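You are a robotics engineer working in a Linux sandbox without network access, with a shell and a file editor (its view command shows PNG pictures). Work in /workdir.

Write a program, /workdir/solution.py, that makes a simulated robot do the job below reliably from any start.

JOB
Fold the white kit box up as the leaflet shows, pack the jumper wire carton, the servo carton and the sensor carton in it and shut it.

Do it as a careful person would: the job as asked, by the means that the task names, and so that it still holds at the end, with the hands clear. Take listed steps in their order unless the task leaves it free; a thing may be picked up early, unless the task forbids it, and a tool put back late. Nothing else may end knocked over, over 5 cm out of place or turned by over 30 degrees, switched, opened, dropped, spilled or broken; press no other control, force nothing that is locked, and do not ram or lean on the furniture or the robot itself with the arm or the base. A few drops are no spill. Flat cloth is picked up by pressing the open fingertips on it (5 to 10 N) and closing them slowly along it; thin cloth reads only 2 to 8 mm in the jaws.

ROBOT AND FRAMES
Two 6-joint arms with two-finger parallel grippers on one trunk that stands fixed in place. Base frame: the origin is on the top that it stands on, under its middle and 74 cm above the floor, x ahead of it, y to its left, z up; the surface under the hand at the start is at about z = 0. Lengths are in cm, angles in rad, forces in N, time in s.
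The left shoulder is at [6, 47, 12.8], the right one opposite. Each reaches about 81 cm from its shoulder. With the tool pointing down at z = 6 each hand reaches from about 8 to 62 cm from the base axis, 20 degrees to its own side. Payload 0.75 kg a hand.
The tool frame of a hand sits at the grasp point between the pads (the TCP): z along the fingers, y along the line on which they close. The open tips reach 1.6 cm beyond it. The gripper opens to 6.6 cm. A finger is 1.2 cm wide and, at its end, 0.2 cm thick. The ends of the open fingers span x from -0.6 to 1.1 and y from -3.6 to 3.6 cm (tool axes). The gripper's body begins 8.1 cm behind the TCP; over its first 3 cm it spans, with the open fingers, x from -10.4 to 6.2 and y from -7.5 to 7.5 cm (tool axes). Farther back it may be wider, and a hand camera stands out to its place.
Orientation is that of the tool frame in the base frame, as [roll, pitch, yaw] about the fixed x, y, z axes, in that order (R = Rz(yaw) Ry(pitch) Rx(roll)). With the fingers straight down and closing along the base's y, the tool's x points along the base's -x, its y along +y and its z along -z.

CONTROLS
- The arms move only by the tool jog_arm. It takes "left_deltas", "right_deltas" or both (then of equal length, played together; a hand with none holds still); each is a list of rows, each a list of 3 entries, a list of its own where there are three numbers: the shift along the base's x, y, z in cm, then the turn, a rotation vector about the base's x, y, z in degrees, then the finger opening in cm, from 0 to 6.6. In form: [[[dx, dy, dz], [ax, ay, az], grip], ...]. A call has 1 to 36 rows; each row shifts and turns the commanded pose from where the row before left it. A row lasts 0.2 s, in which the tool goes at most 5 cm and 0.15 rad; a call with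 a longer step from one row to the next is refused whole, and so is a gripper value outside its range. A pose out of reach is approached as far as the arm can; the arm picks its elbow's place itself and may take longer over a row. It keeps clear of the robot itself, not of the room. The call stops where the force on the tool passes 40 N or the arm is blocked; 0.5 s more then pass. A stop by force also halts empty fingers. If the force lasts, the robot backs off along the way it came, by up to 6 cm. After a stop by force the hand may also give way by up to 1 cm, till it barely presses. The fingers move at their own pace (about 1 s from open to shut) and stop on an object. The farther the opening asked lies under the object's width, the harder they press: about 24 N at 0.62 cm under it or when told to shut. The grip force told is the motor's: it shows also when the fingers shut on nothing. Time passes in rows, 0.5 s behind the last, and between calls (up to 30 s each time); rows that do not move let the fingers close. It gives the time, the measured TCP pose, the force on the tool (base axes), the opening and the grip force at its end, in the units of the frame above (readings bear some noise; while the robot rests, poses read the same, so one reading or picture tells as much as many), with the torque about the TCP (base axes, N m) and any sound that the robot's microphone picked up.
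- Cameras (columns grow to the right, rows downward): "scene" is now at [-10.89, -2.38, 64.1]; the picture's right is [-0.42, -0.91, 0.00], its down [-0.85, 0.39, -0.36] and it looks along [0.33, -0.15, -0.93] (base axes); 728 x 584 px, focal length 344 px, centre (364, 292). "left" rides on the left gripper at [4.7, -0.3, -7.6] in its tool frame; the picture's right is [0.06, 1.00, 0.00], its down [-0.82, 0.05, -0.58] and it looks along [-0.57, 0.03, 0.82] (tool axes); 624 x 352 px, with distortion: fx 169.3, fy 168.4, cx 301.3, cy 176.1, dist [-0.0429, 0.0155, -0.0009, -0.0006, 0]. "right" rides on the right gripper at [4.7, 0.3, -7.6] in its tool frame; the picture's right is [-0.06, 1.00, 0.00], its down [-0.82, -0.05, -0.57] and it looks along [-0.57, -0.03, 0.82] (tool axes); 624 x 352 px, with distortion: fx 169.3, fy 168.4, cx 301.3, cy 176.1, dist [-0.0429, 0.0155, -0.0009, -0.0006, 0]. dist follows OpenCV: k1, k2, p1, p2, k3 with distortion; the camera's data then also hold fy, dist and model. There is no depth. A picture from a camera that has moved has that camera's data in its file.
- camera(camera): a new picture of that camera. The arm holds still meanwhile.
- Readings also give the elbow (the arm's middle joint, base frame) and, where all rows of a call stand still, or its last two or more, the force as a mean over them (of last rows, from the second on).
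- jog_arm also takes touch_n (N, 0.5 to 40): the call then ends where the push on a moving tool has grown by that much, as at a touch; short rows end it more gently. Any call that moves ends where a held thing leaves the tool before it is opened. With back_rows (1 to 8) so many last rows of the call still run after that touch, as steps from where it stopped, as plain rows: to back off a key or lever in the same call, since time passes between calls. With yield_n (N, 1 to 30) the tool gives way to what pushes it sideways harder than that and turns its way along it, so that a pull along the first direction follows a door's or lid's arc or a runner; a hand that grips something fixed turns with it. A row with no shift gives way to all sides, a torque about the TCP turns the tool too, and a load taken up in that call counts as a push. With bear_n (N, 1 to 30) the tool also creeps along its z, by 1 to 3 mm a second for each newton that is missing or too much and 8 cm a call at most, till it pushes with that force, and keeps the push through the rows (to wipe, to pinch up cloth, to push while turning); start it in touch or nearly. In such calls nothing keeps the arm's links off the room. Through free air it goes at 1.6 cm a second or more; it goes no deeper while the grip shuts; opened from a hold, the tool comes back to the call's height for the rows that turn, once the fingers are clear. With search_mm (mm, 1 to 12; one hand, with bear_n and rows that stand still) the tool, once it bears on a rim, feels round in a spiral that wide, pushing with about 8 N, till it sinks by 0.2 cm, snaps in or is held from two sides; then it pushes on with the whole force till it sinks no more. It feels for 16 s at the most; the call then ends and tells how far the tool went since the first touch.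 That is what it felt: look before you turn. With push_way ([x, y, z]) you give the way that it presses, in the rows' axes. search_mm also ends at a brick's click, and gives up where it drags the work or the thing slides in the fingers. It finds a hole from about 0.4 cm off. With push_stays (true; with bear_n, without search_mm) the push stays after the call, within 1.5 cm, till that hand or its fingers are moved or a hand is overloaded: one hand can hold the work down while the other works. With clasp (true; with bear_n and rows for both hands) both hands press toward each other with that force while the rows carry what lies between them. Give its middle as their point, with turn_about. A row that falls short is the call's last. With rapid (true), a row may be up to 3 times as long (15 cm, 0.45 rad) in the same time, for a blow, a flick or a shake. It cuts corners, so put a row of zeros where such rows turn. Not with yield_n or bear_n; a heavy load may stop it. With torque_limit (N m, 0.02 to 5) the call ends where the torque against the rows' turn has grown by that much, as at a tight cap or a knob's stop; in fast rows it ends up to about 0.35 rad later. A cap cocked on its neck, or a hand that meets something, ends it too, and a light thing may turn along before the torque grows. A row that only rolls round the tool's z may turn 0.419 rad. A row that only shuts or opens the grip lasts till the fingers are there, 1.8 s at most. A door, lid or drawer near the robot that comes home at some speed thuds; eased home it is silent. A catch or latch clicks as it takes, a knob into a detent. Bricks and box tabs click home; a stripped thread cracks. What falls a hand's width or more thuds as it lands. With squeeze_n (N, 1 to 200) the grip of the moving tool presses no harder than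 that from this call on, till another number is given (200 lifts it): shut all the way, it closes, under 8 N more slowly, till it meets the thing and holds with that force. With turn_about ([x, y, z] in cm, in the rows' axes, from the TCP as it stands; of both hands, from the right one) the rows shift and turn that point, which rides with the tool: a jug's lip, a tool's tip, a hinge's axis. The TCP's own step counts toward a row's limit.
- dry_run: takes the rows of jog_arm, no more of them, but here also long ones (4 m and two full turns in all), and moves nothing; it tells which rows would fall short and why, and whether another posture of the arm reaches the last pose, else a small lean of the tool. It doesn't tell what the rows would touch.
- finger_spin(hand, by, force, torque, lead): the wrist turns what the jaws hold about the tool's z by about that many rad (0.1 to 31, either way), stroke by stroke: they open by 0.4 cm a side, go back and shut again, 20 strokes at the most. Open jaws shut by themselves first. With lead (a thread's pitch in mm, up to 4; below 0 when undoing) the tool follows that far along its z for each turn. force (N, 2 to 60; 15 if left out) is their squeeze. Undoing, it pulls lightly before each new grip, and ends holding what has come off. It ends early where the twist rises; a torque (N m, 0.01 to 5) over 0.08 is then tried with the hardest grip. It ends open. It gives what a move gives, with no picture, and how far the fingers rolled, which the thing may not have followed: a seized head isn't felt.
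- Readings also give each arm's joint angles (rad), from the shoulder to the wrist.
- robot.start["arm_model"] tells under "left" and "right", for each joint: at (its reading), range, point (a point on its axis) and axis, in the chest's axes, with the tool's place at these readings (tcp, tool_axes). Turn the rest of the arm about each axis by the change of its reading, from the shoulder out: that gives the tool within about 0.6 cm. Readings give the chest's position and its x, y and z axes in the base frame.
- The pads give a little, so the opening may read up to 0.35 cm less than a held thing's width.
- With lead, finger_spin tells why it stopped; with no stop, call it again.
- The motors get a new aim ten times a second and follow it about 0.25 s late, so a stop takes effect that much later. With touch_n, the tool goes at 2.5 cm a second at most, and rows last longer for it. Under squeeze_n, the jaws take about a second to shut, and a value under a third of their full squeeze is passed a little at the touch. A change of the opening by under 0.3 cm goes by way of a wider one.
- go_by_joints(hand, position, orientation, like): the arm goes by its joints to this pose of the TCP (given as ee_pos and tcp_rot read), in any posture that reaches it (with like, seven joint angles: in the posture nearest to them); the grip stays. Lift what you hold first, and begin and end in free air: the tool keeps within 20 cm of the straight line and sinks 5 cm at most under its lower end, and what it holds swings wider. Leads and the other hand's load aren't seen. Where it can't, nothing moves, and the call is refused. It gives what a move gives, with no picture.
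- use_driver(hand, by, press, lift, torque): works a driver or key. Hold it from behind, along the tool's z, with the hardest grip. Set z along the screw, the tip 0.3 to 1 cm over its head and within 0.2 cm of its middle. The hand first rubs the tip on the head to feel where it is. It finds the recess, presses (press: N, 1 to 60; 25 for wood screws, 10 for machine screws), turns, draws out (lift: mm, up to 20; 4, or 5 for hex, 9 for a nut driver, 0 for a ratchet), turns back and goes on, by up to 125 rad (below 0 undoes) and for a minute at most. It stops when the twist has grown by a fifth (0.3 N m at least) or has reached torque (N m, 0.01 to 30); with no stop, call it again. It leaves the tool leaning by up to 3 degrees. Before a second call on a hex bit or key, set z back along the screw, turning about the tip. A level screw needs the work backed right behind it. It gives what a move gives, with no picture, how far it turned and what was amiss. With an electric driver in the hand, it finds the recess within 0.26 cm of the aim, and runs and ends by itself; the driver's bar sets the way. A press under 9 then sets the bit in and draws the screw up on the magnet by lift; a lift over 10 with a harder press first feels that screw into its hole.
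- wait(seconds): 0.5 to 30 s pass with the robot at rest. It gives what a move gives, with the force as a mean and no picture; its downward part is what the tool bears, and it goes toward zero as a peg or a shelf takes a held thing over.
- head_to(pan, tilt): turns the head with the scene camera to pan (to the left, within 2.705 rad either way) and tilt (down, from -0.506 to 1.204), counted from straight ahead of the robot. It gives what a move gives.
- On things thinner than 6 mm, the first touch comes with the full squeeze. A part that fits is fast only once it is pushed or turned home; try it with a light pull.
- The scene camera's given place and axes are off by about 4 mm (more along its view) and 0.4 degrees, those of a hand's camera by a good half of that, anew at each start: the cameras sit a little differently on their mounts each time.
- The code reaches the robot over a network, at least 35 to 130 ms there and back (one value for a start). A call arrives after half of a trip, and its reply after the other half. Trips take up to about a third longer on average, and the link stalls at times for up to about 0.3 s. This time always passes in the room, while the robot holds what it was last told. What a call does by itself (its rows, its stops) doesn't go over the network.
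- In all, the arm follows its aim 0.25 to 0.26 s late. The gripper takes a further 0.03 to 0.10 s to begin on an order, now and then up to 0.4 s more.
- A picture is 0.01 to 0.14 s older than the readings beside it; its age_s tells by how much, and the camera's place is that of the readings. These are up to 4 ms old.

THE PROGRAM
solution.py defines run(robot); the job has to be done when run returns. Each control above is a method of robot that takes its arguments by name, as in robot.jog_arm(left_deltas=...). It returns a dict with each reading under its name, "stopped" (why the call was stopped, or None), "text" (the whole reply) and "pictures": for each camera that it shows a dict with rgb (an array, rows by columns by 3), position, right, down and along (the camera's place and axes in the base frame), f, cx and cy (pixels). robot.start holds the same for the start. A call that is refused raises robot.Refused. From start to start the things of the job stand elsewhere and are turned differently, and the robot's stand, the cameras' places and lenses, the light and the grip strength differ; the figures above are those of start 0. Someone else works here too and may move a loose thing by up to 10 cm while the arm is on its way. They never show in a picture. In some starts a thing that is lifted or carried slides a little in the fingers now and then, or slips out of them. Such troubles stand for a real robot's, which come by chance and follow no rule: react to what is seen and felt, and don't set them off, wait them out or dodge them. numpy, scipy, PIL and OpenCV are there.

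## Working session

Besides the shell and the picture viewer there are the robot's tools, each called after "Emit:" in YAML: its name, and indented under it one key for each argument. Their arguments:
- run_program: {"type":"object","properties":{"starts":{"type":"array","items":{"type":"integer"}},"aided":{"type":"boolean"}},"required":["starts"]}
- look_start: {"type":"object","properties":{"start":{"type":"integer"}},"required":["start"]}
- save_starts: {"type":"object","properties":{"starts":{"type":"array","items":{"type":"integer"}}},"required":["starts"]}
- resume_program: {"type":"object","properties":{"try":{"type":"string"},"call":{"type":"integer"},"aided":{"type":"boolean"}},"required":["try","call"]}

Start 0 reads:
time_s: 0.0
left_ee_pos: [29.04, 0.07, 20.41]
left_tcp_rot: [3.128, -0.007, -3.141]
left_ft_force: [0.2, 0.3, 0.5]
left_ft_torque: [-0.02, -0.02, 0.0]
left_finger_gap: 6.6
left_grasp_force: 0.1
left_joint angles: [1.115, 0.695, 0.0, 0.593, 0.0, 1.869, 1.114]
left_elbow: [16.64, 25.65, 32.11]
right_ee_pos: [27.11, -41.48, 24.6]
right_tcp_rot: [-3.141, -0.005, -3.14]
right_ft_force: [-0.8, -0.8, 0.1]
right_ft_torque: [0.01, -0.04, -0.01]
right_finger_gap: 6.57
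right_grasp_force: 0.1
right_joint angles: [0.253, -0.461, 0.0, 1.957, 0.002, 1.653, 0.251]
right_elbow: [-1.6, -48.93, 42.37]
chest position: [-0.02, -0.02, 12.8]
chest axes: [[1.0, 0.0004, 0.0], [-0.0004, 1.0, 0.0], [0.0, 0.0, 1.0]]
head pan, tilt: [-0.436, 1.201]
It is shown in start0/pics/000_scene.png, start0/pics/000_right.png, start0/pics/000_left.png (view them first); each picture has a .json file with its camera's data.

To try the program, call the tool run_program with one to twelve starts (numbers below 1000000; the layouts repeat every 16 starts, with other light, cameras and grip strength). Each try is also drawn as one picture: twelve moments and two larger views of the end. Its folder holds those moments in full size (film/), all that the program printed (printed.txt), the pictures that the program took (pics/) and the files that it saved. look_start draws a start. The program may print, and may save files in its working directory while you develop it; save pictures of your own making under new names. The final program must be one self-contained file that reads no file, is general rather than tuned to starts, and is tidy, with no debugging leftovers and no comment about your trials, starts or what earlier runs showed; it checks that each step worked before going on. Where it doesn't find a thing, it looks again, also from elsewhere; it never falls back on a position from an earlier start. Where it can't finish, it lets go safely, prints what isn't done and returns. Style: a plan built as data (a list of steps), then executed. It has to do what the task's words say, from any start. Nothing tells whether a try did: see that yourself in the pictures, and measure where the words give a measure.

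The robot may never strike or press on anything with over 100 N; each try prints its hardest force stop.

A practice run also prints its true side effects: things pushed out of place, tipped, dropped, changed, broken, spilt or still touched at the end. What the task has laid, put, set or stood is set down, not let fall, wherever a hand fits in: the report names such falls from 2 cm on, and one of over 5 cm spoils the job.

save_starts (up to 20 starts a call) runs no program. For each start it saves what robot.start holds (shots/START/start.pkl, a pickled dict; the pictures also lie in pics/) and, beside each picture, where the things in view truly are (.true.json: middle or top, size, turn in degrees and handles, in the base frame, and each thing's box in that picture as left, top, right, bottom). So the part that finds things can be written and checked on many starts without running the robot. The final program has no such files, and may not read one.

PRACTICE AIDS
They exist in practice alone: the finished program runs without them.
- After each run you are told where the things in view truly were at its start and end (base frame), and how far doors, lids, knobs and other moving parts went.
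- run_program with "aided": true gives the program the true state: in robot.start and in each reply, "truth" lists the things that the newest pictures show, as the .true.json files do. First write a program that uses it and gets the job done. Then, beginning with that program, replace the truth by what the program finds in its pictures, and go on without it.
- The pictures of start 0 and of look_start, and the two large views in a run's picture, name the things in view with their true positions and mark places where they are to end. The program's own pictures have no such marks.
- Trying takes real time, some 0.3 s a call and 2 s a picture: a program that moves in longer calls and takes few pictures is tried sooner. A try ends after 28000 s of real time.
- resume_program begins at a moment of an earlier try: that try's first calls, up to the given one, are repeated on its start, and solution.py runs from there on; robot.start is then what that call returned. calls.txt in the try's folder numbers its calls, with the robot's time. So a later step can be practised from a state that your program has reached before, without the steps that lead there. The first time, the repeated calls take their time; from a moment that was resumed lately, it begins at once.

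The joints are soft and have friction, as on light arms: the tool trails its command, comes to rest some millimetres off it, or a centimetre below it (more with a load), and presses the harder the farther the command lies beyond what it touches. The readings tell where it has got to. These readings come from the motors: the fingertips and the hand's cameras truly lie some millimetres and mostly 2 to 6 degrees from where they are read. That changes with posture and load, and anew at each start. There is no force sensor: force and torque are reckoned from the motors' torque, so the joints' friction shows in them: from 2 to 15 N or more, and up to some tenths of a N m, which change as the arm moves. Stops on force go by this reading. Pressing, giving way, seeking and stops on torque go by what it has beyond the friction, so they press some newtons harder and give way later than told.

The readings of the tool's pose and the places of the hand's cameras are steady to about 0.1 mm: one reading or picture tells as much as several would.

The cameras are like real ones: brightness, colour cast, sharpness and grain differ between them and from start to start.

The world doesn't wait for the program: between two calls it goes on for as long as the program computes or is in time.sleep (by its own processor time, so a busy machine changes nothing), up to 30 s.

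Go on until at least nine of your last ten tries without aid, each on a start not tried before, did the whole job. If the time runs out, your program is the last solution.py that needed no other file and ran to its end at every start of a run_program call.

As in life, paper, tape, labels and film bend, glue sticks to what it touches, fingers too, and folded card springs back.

```bash
cd /workdir; ls -laR . | head -50; cat start0/pics/*.json; nproc; free -g; python3 -c "import sys; print(sys.version)"; pip list 2>/dev/null
```

```text
.:
total 16
drwxr-xr-x  4 agent agent 4096 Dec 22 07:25 .
drwxr-xr-x 22 root  root  4096 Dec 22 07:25 ..
drwxr-xr-x  2 agent agent 4096 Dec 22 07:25 pics
drwxr-xr-x  3 agent agent 4096 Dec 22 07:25 start0

./pics:
total 8
drwxr-xr-x 2 agent agent 4096 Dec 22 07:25 .
drwxr-xr-x 4 agent agent 4096 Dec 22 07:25 ..

./start0:
total 12
drwxr-xr-x 3 agent agent 4096 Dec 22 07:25 .
drwxr-xr-x 4 agent agent 4096 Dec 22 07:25 ..
drwxr-xr-x 2 agent agent 4096 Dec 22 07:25 pics

./start0/pics:
total 1076
drwxr-xr-x 2 agent agent   4096 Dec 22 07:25 .
drwxr-xr-x 3 agent agent   4096 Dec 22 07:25 ..
-rw-r--r-- 1 agent agent    275 Jan  1  1970 000_left.json
-rw-r--r-- 1 agent agent 268112 Jan  1  1970 000_left.png
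-rw-r--r-- 1 agent agent    278 Jan  1  1970 000_right.json
-rw-r--r-- 1 agent agent 246025 Jan  1  1970 000_right.png
-rw-r--r-- 1 agent agent    195 Jan  1  1970 000_scene.json
-rw-r--r-- 1 agent agent 558410 Jan  1  1970 000_scene.png
{"position": [24.34, -0.33, 27.91], "right": [-0.0596, 0.9981, 0.0154], "down": [0.8205, 0.0403, 0.5702], "along": [0.5685, 0.0467, -0.8214], "f": 169.3, "cx": 301.3, "cy": 176.1, "fy": 168.4, "dist": [-0.0429, 0.0155, -0.0009, -0.0006, 0], "model": "radial", "age_s": 0.038}{"position": [22.41, -41.17, 32.14], "right": [0.0578, 0.9983, -0.0003], "down": [0.8202, -0.0474, 0.5702], "along": [0.5693, -0.0331, -0.8215], "f": 169.3, "cx": 301.3, "cy": 176.1, "fy": 168.4, "dist": [-0.0429, 0.0155, -0.0009, -0.0006, 0], "model": "radial", "age_s": 0.036}{"position": [-10.89, -2.38, 64.1], "right": [-0.4218, -0.9067, 0.0], "down": [-0.8451, 0.3931, -0.3624], "along": [0.3286, -0.1528, -0.932], "f": 343.8, "cx": 364.0, "cy": 292.0, "age_s": 0.051}2
               total        used        free      shared  buff/cache   available
Mem:               3           0           3           0           0           3
Swap:              0           0           0
3.13.15 (main, Aug  5 2026, 12:25:43) [GCC 15.3.0]
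```

View /workdir/start0/pics/000_scene.png

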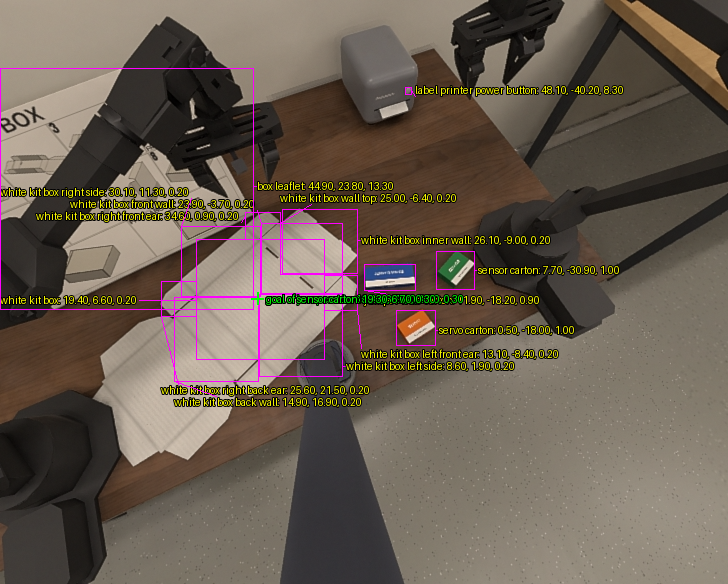

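View /workdir/start0/pics/000_right.png

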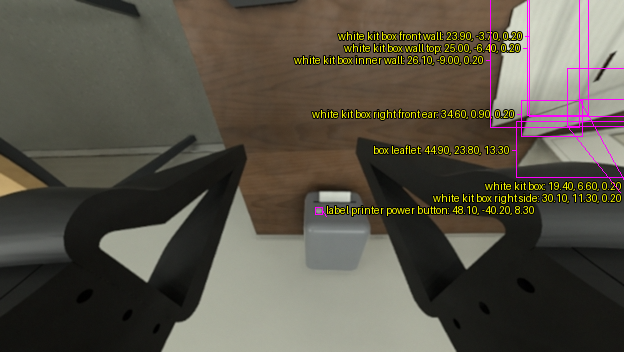

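View /workdir/start0/pics/000_left.png

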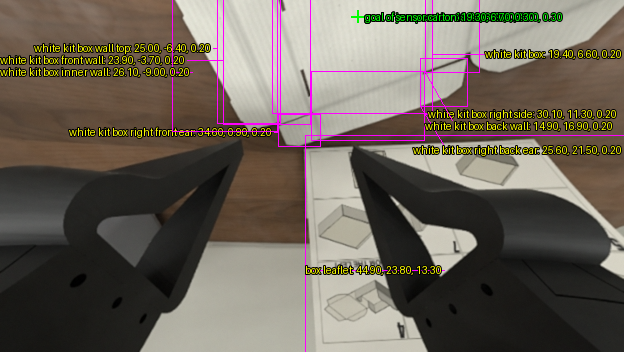

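Emit:
save_starts:
  starts: [0,1,2,3,4,5,6,7,8,9,10,11,12,13,14,15]

```text
shots/0: start.pkl, pics/000_scene.true.json, pics/000_right.true.json, pics/000_left.true.json
shots/1: start.pkl, pics/000_scene.true.json, pics/000_right.true.json, pics/000_left.true.json
shots/2: start.pkl, pics/000_scene.true.json, pics/000_right.true.json, pics/000_left.true.json
shots/3: start.pkl, pics/000_scene.true.json, pics/000_right.true.json, pics/000_left.true.json
shots/4: start.pkl, pics/000_scene.true.json, pics/000_right.true.json, pics/000_left.true.json
shots/5: start.pkl, pics/000_scene.true.json, pics/000_right.true.json, pics/000_left.true.json
shots/6: start.pkl, pics/000_scene.true.json, pics/000_right.true.json, pics/000_left.true.json
shots/7: start.pkl, pics/000_scene.true.json, pics/000_right.true.json, pics/000_left.true.json
shots/8: start.pkl, pics/000_scene.true.json, pics/000_right.true.json, pics/000_left.true.json
shots/9: start.pkl, pics/000_scene.true.json, pics/000_right.true.json, pics/000_left.true.json
shots/10: start.pkl, pics/000_scene.true.json, pics/000_right.true.json, pics/000_left.true.json
shots/11: start.pkl, pics/000_scene.true.json, pics/000_right.true.json, pics/000_left.true.json
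shots/12: start.pkl, pics/000_scene.true.json, pics/000_right.true.json, pics/000_left.true.json
shots/13: start.pkl, pics/000_scene.true.json, pics/000_right.true.json, pics/000_left.true.json
shots/14: start.pkl, pics/000_scene.true.json, pics/000_right.true.json, pics/000_left.true.json
shots/15: start.pkl, pics/000_scene.true.json, pics/000_right.true.json, pics/000_left.true.json
```

```bash
cd /workdir; ls -R shots/0; python3 -c "
import pickle,json
d=pickle.load(open('shots/0/start.pkl','rb'))
for k,v in d.items():
    if k=='pictures':
        for c,p in v.items():
            print(c,{a:(b if a!='rgb' else b.shape) for a,b in p.items()})
    else: print(k,repr(v))
"; cat shots/0/pics/000_scene.true.json
```

```text
shots/0:
pics
start.pkl

shots/0/pics:
000_left.json
000_left.png
000_left.true.json
000_right.json
000_right.png
000_right.true.json
000_scene.json
000_scene.png
000_scene.true.json
stopped None
text 'time_s: 0.0\nleft_ee_pos: [29.04, 0.07, 20.41]\nleft_tcp_rot: [3.128, -0.007, -3.141]\nleft_ft_force: [0.2, 0.3, 0.5]\nleft_ft_torque: [-0.02, -0.02, 0.0]\nleft_finger_gap: 6.6\nleft_grasp_force: 0.1\nleft_joint angles: [1.115, 0.695, 0.0, 0.593, 0.0, 1.869, 1.114]\nleft_elbow: [16.64, 25.65, 32.11]\nright_ee_pos: [27.11, -41.48, 24.6]\nright_tcp_rot: [-3.141, -0.005, -3.14]\nright_ft_force: [-0.8, -0.8, 0.1]\nright_ft_torque: [0.01, -0.04, -0.01]\nright_finger_gap: 6.57\nright_grasp_force: 0.1\nright_joint angles: [0.253, -0.461, 0.0, 1.957, 0.002, 1.653, 0.251]\nright_elbow: [-1.6, -48.93, 42.37]\nchest position: [-0.02, -0.02, 12.8]\nchest axes: [[1.0, 0.0004, 0.0], [-0.0004, 1.0, 0.0], [0.0, 0.0, 1.0]]\nhead pan, tilt: [-0.436, 1.201]'
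time_s 0.0
left_ee_pos [29.04, 0.07, 20.41]
left_tcp_rot [3.128, -0.007, -3.141]
left_ft_force [0.2, 0.3, 0.5]
left_ft_torque [-0.02, -0.02, 0.0]
left_finger_gap 6.6
left_grasp_force 0.1
left_joint angles [1.115, 0.695, 0.0, 0.593, 0.0, 1.869, 1.114]
left_elbow [16.64, 25.65, 32.11]
right_ee_pos [27.11, -41.48, 24.6]
right_tcp_rot [-3.141, -0.005, -3.14]
right_ft_force [-0.8, -0.8, 0.1]
right_ft_torque [0.01, -0.04, -0.01]
right_finger_gap 6.57
right_grasp_force 0.1
right_joint angles [0.253, -0.461, 0.0, 1.957, 0.002, 1.653, 0.251]
right_elbow [-1.6, -48.93, 42.37]
chest position [-0.02, -0.02, 12.8]
chest axes [[1.0, 0.0004, 0.0], [-0.0004, 1.0, 0.0], [0.0, 0.0, 1.0]]
head pan, tilt [-0.436, 1.201]
scene {'position': array([-10.89,  -2.38,  64.1 ]), 'right': array([-0.4218, -0.9067,  0.    ]), 'down': array([-0.8451,  0.3931, -0.3624]), 'along': array([ 0.3286, -0.1528, -0.932 ]), 'f': 343.8, 'cx': 364.0, 'cy': 292.0, 'age_s': 0.051, 'rgb': (584, 728, 3)}
right {'position': array([ 22.41, -41.17,  32.14]), 'right': array([ 5.780e-02,  9.983e-01, -3.000e-04]), 'down': array([ 0.8202, -0.0474,  0.5702]), 'along': array([ 0.5693, -0.0331, -0.8215]), 'f': 169.3, 'cx': 301.3, 'cy': 176.1, 'fy': 168.4, 'dist': array([-0.0429,  0.0155, -0.0009, -0.0006,  0.    ]), 'model': 'radial', 'age_s': 0.036, 'rgb': (352, 624, 3)}
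left {'position': array([24.34, -0.33, 27.91]), 'right': array([-0.0596,  0.9981,  0.0154]), 'down': array([0.8205, 0.0403, 0.5702]), 'along': array([ 0.5685,  0.0467, -0.8214]), 'f': 169.3, 'cx': 301.3, 'cy': 176.1, 'fy': 168.4, 'dist': array([-0.0429,  0.0155, -0.0009, -0.0006,  0.    ]), 'model': 'radial', 'age_s': 0.038, 'rgb': (352, 624, 3)}
arm_model {'left': {'at': [1.11492, 0.69516, 0.0, 0.59306, 0.00035, 1.86977, 1.11352], 'range': [[-3.05433, 3.05433], [-1.81514, 1.22173], [0.0, 0.0], [0.03491, 3.10669], [-3.05433, 3.05433], [-1.8326, 2.19911], [-3.05433, 3.05433]], 'point': [[6.0, 47.0, -4.8], [6.0, 47.0, 0.0], [6.0, 47.0, 0.0], [16.48, 25.64, 19.23], [24.93, 8.4, 24.8], [29.16, -0.23, 27.59], [29.08, -0.07, 17.11]], 'axis': [[0.0, 0.0, -1.0], [0.8978, 0.4403, 0.0], [0.0, 0.0, 0.0], [0.8978, 0.4403, 0.0], [-0.4229, 0.8623, -0.2787], [0.8979, 0.4402, -0.0004], [0.0076, -0.0147, 0.9999]], 'slides': [False, False, False, False, False, False, False], 'tcp': [29.02, 0.07, 7.62], 'tool_axes': [[-1.0, 0.0006, 0.0068], [0.0007, 0.9999, 0.0147], [-0.0068, 0.0147, -0.9999]]}, 'right': {'at': [0.25395, -0.45989, 0.0, 1.95599, 0.00157, 1.6523, 0.25185], 'range': [[-3.05433, 3.05433], [-1.81514, 1.22173], [0.0, 0.0], [0.03491, 3.10669], [-3.05433, 3.05433], [-1.8326, 2.19911], [-3.05433, 3.05433]], 'point': [[6.0, -47.0, -4.8], [6.0, -47.0, 0.0], [6.0, -47.0, 0.0], [-1.72, -49.0, 29.53], [17.58, -43.99, 31.02], [27.23, -41.49, 31.77], [27.16, -41.49, 21.3]], 'axis': [[0.0, 0.0, 1.0], [-0.2512, 0.9679, 0.0], [0.0, 0.0, 0.0], [-0.2512, 0.9679, 0.0], [0.9652, 0.2505, 0.0747], [-0.2513, 0.9679, 0.0015], [-0.0069, -0.0002, -1.0]], 'slides': [False, False, False, False, False, False, False], 'tcp': [27.1, -41.49, 11.8], 'tool_axes': [[-1.0, -0.0014, 0.0061], [-0.0014, 1.0, -0.0002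], [-0.0061, -0.0002, -1.0]]}}
{"time_s": 0.0, "things": [{"name": "white kit box", "centre": [19.4, 6.6, 0.2], "size": [18.3, 17.3, 0.3], "yaw": 23.0, "tilt": 0, "foot_top_z": [0.0, 0.3], "box": [196, 239, 324, 359]}, {"name": "jumper wire carton", "centre": [11.9, -18.2, 0.9], "size": [9.6, 4.2, 1.8], "yaw": -110.0, "tilt": 0, "foot_top_z": [0.0, 1.8], "box": [364, 264, 415, 290]}, {"name": "white kit box inside", "top": [19.3, 6.7, 0.3], "size": [15.6, 13.6], "yaw": 23.0}, {"name": "servo carton", "centre": [0.5, -18.0, 1.0], "size": [5.8, 4.0, 2.0], "yaw": -83.0, "tilt": 0, "foot_top_z": [0.0, 2.0], "box": [396, 310, 435, 345]}, {"name": "sensor carton", "centre": [7.7, -30.9, 1.0], "size": [6.2, 4.4, 2.0], "yaw": -67.0, "tilt": 0, "foot_top_z": [0.0, 2.0], "box": [436, 251, 474, 289]}, {"name": "white kit box right front ear", "centre": [34.6, 0.9, 0.2], "handles": [[35.1, -1.3, 0.2]], "moves": "turns", "axis": [-0.92, -0.4, 0.0], "pivot": [33.5, 3.7, 0.2], "now": -0.0, "shut_open": [90.0, 0.0], "box": [245, 212, 280, 239]}, {"name": "white kit box front wall", "centre": [23.9, -3.7, 0.2], "moves": "turns", "axis": [-0.92, -0.4, 0.0], "pivot": [22.8, -1.3, 0.2], "now": -0.0, "shut_open": [90.0, 0.0], "box": [261, 223, 342, 293]}, {"name": "white kit box wall top", "centre": [25.0, -6.4, 0.2], "moves": "turns", "axis": [-0.92, -0.4, 0.0], "pivot": [24.9, -6.0, 0.2], "now": -0.0, "shut_open": [90.0, 0.0], "box": [280, 223, 342, 274]}, {"name": "white kit box inner wall", "centre": [26.1, -9.0, 0.2], "handles": [[26.8, -10.5, 0.2]], "moves": "turns", "axis": [-0.92, -0.4, 0.0], "pivot": [25.1, -6.7, 0.2], "now": -0.0, "shut_open": [90.0, 0.0], "box": [282, 209, 357, 273]}, {"name": "white kit box right side", "centre": [30.1, 11.3, 0.2], "moves": "turns", "axis": [0.4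, -0.92, 0.0], "pivot": [27.8, 10.2, 0.2], "now": 0.0, "shut_open": [90.0, 0.0], "box": [181, 226, 260, 296]}, {"name": "label printer power button", "centre": [48.1, -40.2, 8.3], "handles": [[47.9, -40.2, 8.3]], "moves": "slides", "axis": [1.0, -0.03, 0.0], "now": -0.0, "shut_open": [0.0, 0.2], "box": [405, 87, 411, 94]}, {"name": "white kit box left front ear", "centre": [13.1, -8.4, 0.2], "handles": [[15.0, -10.1, 0.2]], "moves": "turns", "axis": [-0.92, -0.4, 0.0], "pivot": [11.9, -5.7, 0.2], "now": -0.0, "shut_open": [90.0, 0.0], "box": [324, 275, 357, 310]}, {"name": "white kit box left side", "centre": [8.6, 1.9, 0.2], "moves": "turns", "axis": [-0.4, 0.92, 0.0], "pivot": [11.0, 2.9, 0.2], "now": 0.0, "shut_open": [90.0, 0.0], "box": [259, 294, 342, 376]}, {"name": "white kit box right back ear", "centre": [25.6, 21.5, 0.2], "handles": [[24.4, 23.3, 0.2]], "moves": "turns", "axis": [0.92, 0.4, 0.0], "pivot": [26.9, 18.9, 0.2], "now": 0.0, "shut_open": [90.0, 0.0], "box": [161, 281, 196, 316]}, {"name": "white kit box back wall", "centre": [14.9, 16.9, 0.2], "moves": "turns", "axis": [0.92, 0.4, 0.0], "pivot": [15.9, 14.5, 0.2], "now": -0.0, "shut_open": [90.0, 0.0], "box": [174, 297, 258, 381]}, {"name": "box leaflet", "centre": [44.9, 23.8, 13.3], "size": [42.0, 19.3, 26.5], "yaw": -84.0, "tilt": 0, "foot_top_z": [0.0, 26.5], "box": [0, 68, 253, 309]}]}
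```

View /workdir/shots/0/pics/000_scene.png

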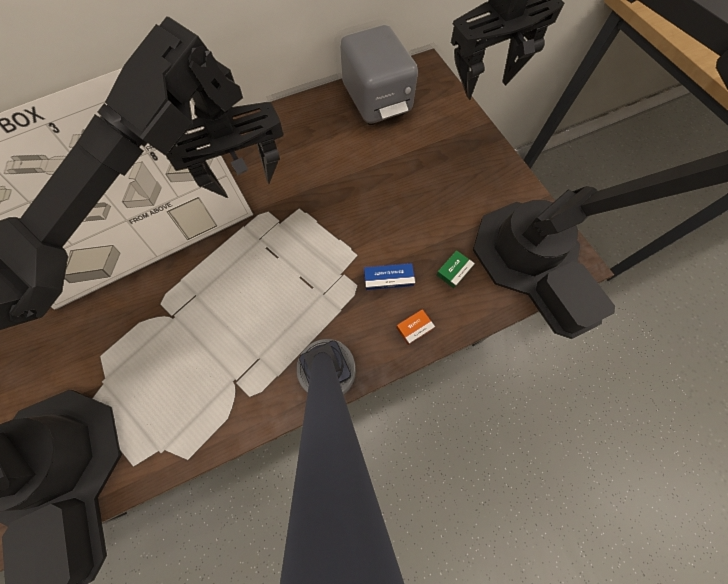

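```bash
cd /workdir; python3 -c "
import pickle,json,numpy as np
from PIL import Image
for g in range(4):
    im=Image.new('RGB',(728*2,584*2))
    for i in range(4):
        im.paste(Image.open(f'shots/{g*4+i}/pics/000_scene.png'),((i%2)*728,(i//2)*584))
    im.save(f'pics/sheet{g}.png')
names=set()
for s in range(16):
    d=pickle.load(open(f'shots/{s}/start.pkl','rb'))
    print('==',s,d['left_ee_pos'],d['right_ee_pos'],d['head pan, tilt'],d['pictures']['scene']['position'],d['pictures']['scene']['f'],d['chest position'],d['arm_model']['left']['point'][1])
    t={}
    for c in ['scene','left','right']:
        for th in json.load(open(f'shots/{s}/pics/000_{c}.true.json'))['things']:
            t[th['name']]=th
    for n,th in t.items():
        names.add(n)
        if 'size' in th: print('   ',n,th.get('centre',th.get('top')),th['size'],th['yaw'])
print(names)
"
```

```text
== 0 [29.04, 0.07, 20.41] [27.11, -41.48, 24.6] [-0.436, 1.201] [-10.89  -2.38  64.1 ] 343.8 [-0.02, -0.02, 12.8] [6.0, 47.0, 0.0]
    white kit box [19.4, 6.6, 0.2] [18.3, 17.3, 0.3] 23.0
    jumper wire carton [11.9, -18.2, 0.9] [9.6, 4.2, 1.8] -110.0
    white kit box inside [19.3, 6.7, 0.3] [15.6, 13.6] 23.0
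    servo carton [0.5, -18.0, 1.0] [5.8, 4.0, 2.0] -83.0
    sensor carton [7.7, -30.9, 1.0] [6.2, 4.4, 2.0] -67.0
    box leaflet [44.9, 23.8, 13.3] [42.0, 19.3, 26.5] -84.0
== 1 [34.68, 6.98, 20.5] [34.24, -24.13, 22.81] [-0.255, 1.201] [-10.55  -1.41  64.1 ] 344.1 [-0.01, -0.0, 12.8] [6.0, 47.0, 0.0]
    white kit box [12.0, -20.1, 0.2] [18.3, 17.3, 0.3] -157.0
    jumper wire carton [14.5, 23.1, 0.9] [9.6, 4.2, 1.8] -7.0
    white kit box inside [12.1, -20.2, 0.3] [15.6, 13.6] -157.0
    servo carton [21.1, 3.2, 1.0] [5.8, 4.0, 2.0] -105.0
    sensor carton [13.0, 10.6, 1.0] [6.2, 4.4, 2.0] 10.0
== 2 [39.53, 47.04, 20.45] [33.1, -41.58, 32.53] [-0.347, 1.087] [-9.93 -2.2  64.78] 358.5 [0.0, -0.0, 12.8] [6.0, 47.0, 0.0]
    white kit box [16.5, 3.7, 0.2] [18.3, 17.3, 0.3] 4.0
    jumper wire carton [16.5, -28.4, 0.9] [9.6, 4.2, 1.8] -87.0
    white kit box inside [16.5, 3.9, 0.3] [15.6, 13.6] 4.0
    servo carton [24.2, -41.4, 1.0] [5.8, 4.0, 2.0] 143.0
    sensor carton [4.3, -17.5, 1.0] [6.2, 4.4, 2.0] -93.0
    tape dispenser [62.5, 50.0, 3.6] [15.0, 5.8, 7.2] -87.0
    box leaflet [42.5, 15.5, 13.3] [42.0, 19.3, 26.5] -95.0
    label printer [56.9, -47.0, 6.5] [13.0, 17.0, 13.0] -92.0
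== 3 [32.72, 35.61, 26.06] [28.95, 1.44, 20.45] [0.185, 1.201] [-10.46   1.04  64.11] 301.4 [-0.01, -0.01, 12.8] [6.0, 47.0, 0.0]
    white kit box [2.7, 16.0, 0.2] [18.3, 17.3, 0.3] -1.0
    jumper wire carton [12.3, -14.5, 0.9] [9.6, 4.2, 1.8] 128.0
    white kit box inside [2.8, 16.1, 0.3] [15.6, 13.6] -1.0
    servo carton [1.5, -11.5, 1.0] [5.8, 4.0, 2.0] 18.0
    sensor carton [26.1, 2.4, 1.0] [6.2, 4.4, 2.0] -97.0
    box leaflet [44.7, 7.4, 13.3] [42.0, 19.3, 26.5] -84.0
== 4 [34.55, 8.13, 24.24] [30.23, -18.47, 25.73] [-0.424, 1.201] [-10.87  -2.33  64.11] 308.9 [0.01, 0.0, 12.81] [6.0, 47.0, 0.0]
    white kit box [11.0, -17.4, 0.2] [18.3, 17.3, 0.3] 172.0
    jumper wire carton [14.4, 15.8, 0.9] [9.6, 4.2, 1.8] -82.0
    white kit box inside [11.0, -17.6, 0.3] [15.6, 13.6] 172.0
    servo carton [23.2, 10.0, 1.0] [5.8, 4.0, 2.0] -98.0
    sensor carton [0.9, 11.0, 1.0] [6.2, 4.4, 2.0] 93.0
== 5 [32.8, 13.46, 23.94] [31.82, -15.54, 20.66] [-0.225, 1.091] [-9.73 -1.43 64.76] 287.4 [0.01, 0.01, 12.81] [6.0, 47.0, 0.0]
    white kit box [16.8, -18.5, 0.2] [18.3, 17.3, 0.3] 156.0
    jumper wire carton [9.8, 24.4, 0.9] [9.6, 4.2, 1.8] -130.0
    white kit box inside [16.7, -18.7, 0.3] [15.6, 13.6] 156.0
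    servo carton [24.3, 13.1, 1.0] [5.8, 4.0, 2.0] 72.0
    sensor carton [0.3, 14.8, 1.0] [6.2, 4.4, 2.0] 107.0
== 6 [35.29, 3.22, 20.46] [31.74, -27.34, 29.94] [-0.387, 1.045] [-9.76 -2.54 65.06] 334.7 [0.01, 0.01, 12.8] [6.0, 47.0, 0.0]
    white kit box [25.4, 4.9, 0.2] [18.3, 17.3, 0.3] -19.0
    jumper wire carton [-0.2, -17.0, 0.9] [9.6, 4.2, 1.8] -109.0
    white kit box inside [25.5, 5.1, 0.3] [15.6, 13.6] -19.0
    servo carton [24.9, -26.6, 1.0] [5.8, 4.0, 2.0] 128.0
    sensor carton [34.3, -16.8, 1.0] [6.2, 4.4, 2.0] 23.0
    box leaflet [55.9, 6.4, 13.3] [42.0, 19.3, 26.5] -91.0
== 7 [34.2, 9.15, 20.52] [31.83, -15.52, 24.13] [-0.065, 1.182] [-10.24  -0.37  64.21] 284.1 [0.01, 0.0, 12.8] [6.0, 47.0, 0.0]
    white kit box [17.9, 11.6, 0.2] [18.3, 17.3, 0.3] 4.0
    jumper wire carton [17.7, -15.2, 0.9] [9.6, 4.2, 1.8] -75.0
    white kit box inside [17.9, 11.8, 0.3] [15.6, 13.6] 4.0
    servo carton [28.2, -17.9, 1.0] [5.8, 4.0, 2.0] 138.0
    sensor carton [1.0, -11.7, 1.0] [6.2, 4.4, 2.0] 171.0
    box leaflet [52.1, 13.6, 13.3] [42.0, 19.3, 26.5] -103.0
== 8 [39.66, 46.99, 28.0] [36.75, -39.22, 28.4] [-0.447, 1.028] [-9.82 -2.95 65.17] 275.8 [-0.0, 0.01, 12.81] [6.0, 47.0, 0.0]
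    white kit box [16.2, 4.1, 0.2] [18.3, 17.3, 0.3] 2.0
    jumper wire carton [15.5, -23.6, 0.9] [9.6, 4.2, 1.8] 105.0
    white kit box inside [16.2, 4.3, 0.3] [15.6, 13.6] 2.0
    servo carton [3.6, -19.5, 1.0] [5.8, 4.0, 2.0] -101.0
    sensor carton [27.7, -23.1, 1.0] [6.2, 4.4, 2.0] 96.0
    label printer [56.9, -37.0, 6.5] [13.0, 17.0, 13.0] -92.0
    box leaflet [43.9, 20.5, 13.3] [42.0, 19.3, 26.5] -102.0
    tape dispenser [62.5, 60.0, 3.6] [15.0, 5.8, 7.2] -87.0
== 9 [32.91, 13.08, 20.64] [35.69, -21.82, 20.72] [0.051, 1.117] [-9.76  0.31 64.6 ] 356.6 [0.01, 0.0, 12.79] [6.0, 47.0, 0.0]
    white kit box [5.8, 18.9, 0.2] [18.3, 17.3, 0.3] 21.0
    jumper wire carton [5.4, -13.5, 0.9] [9.6, 4.2, 1.8] -39.0
    white kit box inside [5.8, 19.0, 0.3] [15.6, 13.6] 21.0
    servo carton [9.8, -23.6, 1.0] [5.8, 4.0, 2.0] 174.0
    sensor carton [31.8, -8.1, 1.0] [6.2, 4.4, 2.0] -96.0
    box leaflet [36.7, 23.8, 13.3] [42.0, 19.3, 26.5] -94.0
    label printer [51.9, -32.0, 6.5] [13.0, 17.0, 13.0] -92.0
== 10 [35.26, 3.44, 20.4] [30.66, -28.52, 29.76] [-0.016, 1.103] [-9.65 -0.09 64.69] 340.8 [0.01, -0.01, 12.81] [6.0, 47.0, 0.0]
    white kit box [14.5, -20.1, 0.2] [18.3, 17.3, 0.3] -155.0
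    jumper wire carton [1.6, 15.2, 0.9] [9.6, 4.2, 1.8] -109.0
    white kit box inside [14.6, -20.2, 0.3] [15.6, 13.6] -155.0
    servo carton [17.4, 7.2, 1.0] [5.8, 4.0, 2.0] 154.0
    sensor carton [30.9, 11.1, 1.0] [6.2, 4.4, 2.0] 46.0
== 11 [31.48, 27.61, 28.67] [34.27, -9.01, 20.57] [0.379, 1.138] [-10.33   2.26  64.47] 311.0 [0.01, 0.0, 12.8] [6.0, 47.0, 0.0]
    white kit box [21.5, -9.0, 0.2] [18.3, 17.3, 0.3] 169.0
    jumper wire carton [17.0, 19.0, 0.9] [9.6, 4.2, 1.8] 63.0
    white kit box inside [21.5, -9.2, 0.3] [15.6, 13.6] 169.0
    servo carton [33.4, 22.4, 1.0] [5.8, 4.0, 2.0] -151.0
    sensor carton [0.1, 13.8, 1.0] [6.2, 4.4, 2.0] 147.0
== 12 [30.11, 18.68, 24.69] [27.95, -7.73, 24.53] [-0.024, 1.183] [-10.24  -0.14  64.19] 367.8 [0.01, -0.0, 12.79] [6.0, 47.0, 0.0]
    white kit box [23.5, -13.5, 0.2] [18.3, 17.3, 0.3] 177.0
    jumper wire carton [20.2, 21.8, 0.9] [9.6, 4.2, 1.8] 170.0
    white kit box inside [23.5, -13.6, 0.3] [15.6, 13.6] 177.0
    servo carton [29.6, 11.6, 1.0] [5.8, 4.0, 2.0] 106.0
    sensor carton [-0.1, 14.7, 1.0] [6.2, 4.4, 2.0] 62.0
== 13 [34.08, 9.74, 23.01] [32.18, -14.75, 20.62] [0.009, 1.199] [-1.036e+01  4.000e-02  6.410e+01] 279.5 [-0.0, -0.01, 12.81] [6.0, 47.0, 0.0]
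    white kit box [18.2, 14.4, 0.2] [18.3, 17.3, 0.3] -1.0
    jumper wire carton [11.3, -16.4, 0.9] [9.6, 4.2, 1.8] -61.0
    white kit box inside [18.2, 14.6, 0.3] [15.6, 13.6] -1.0
    servo carton [1.3, -18.0, 1.0] [5.8, 4.0, 2.0] -139.0
    sensor carton [31.7, -15.8, 1.0] [6.2, 4.4, 2.0] 161.0
    box leaflet [48.7, 17.8, 13.3] [42.0, 19.3, 26.5] -70.0
== 14 [31.85, 15.61, 27.75] [32.88, -13.07, 20.62] [0.302, 1.121] [-10.06   1.85  64.57] 275.4 [0.01, -0.01, 12.8] [6.0, 47.0, 0.0]
    white kit box [7.4, -15.7, 0.2] [18.3, 17.3, 0.3] -179.0
    jumper wire carton [8.3, 24.8, 0.9] [9.6, 4.2, 1.8] -42.0
    white kit box inside [7.4, -15.9, 0.3] [15.6, 13.6] -179.0
    servo carton [19.3, 14.7, 1.0] [5.8, 4.0, 2.0] 166.0
    sensor carton [0.9, 11.0, 1.0] [6.2, 4.4, 2.0] -106.0
== 15 [31.43, 16.37, 28.48] [33.62, -11.06, 20.57] [0.258, 1.222] [-10.71   1.4   63.98] 279.1 [-0.01, -0.0, 12.8] [6.0, 47.0, 0.0]
    white kit box [1.4, 18.8, 0.2] [18.3, 17.3, 0.3] -9.0
    jumper wire carton [16.9, -19.2, 0.9] [9.6, 4.2, 1.8] 63.0
    white kit box inside [1.5, 18.9, 0.3] [15.6, 13.6] -9.0
    servo carton [3.8, -12.8, 1.0] [5.8, 4.0, 2.0] -65.0
    sensor carton [18.1, -0.1, 1.0] [6.2, 4.4, 2.0] -113.0
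    box leaflet [39.2, 32.3, 13.3] [42.0, 19.3, 26.5] -104.0
    label printer [51.9, -32.0, 6.5] [13.0, 17.0, 13.0] -92.0
{'white kit box right lid wing', 'white kit box left back ear', 'tape dispenser', 'white kit box inside', 'white kit box inner wall', 'label printer power button', 'white kit box front wall', 'white kit box left front ear', 'white kit box right front ear', 'label printer', 'white kit box right back ear', 'white kit box right side', 'white kit box lid', 'white kit box lid flap', 'white kit box left side', 'sensor carton', 'jumper wire carton', 'servo carton', 'box leaflet', 'white kit box', 'white kit box wall top', 'white kit box back wall', 'white kit box left lid wing'}
```

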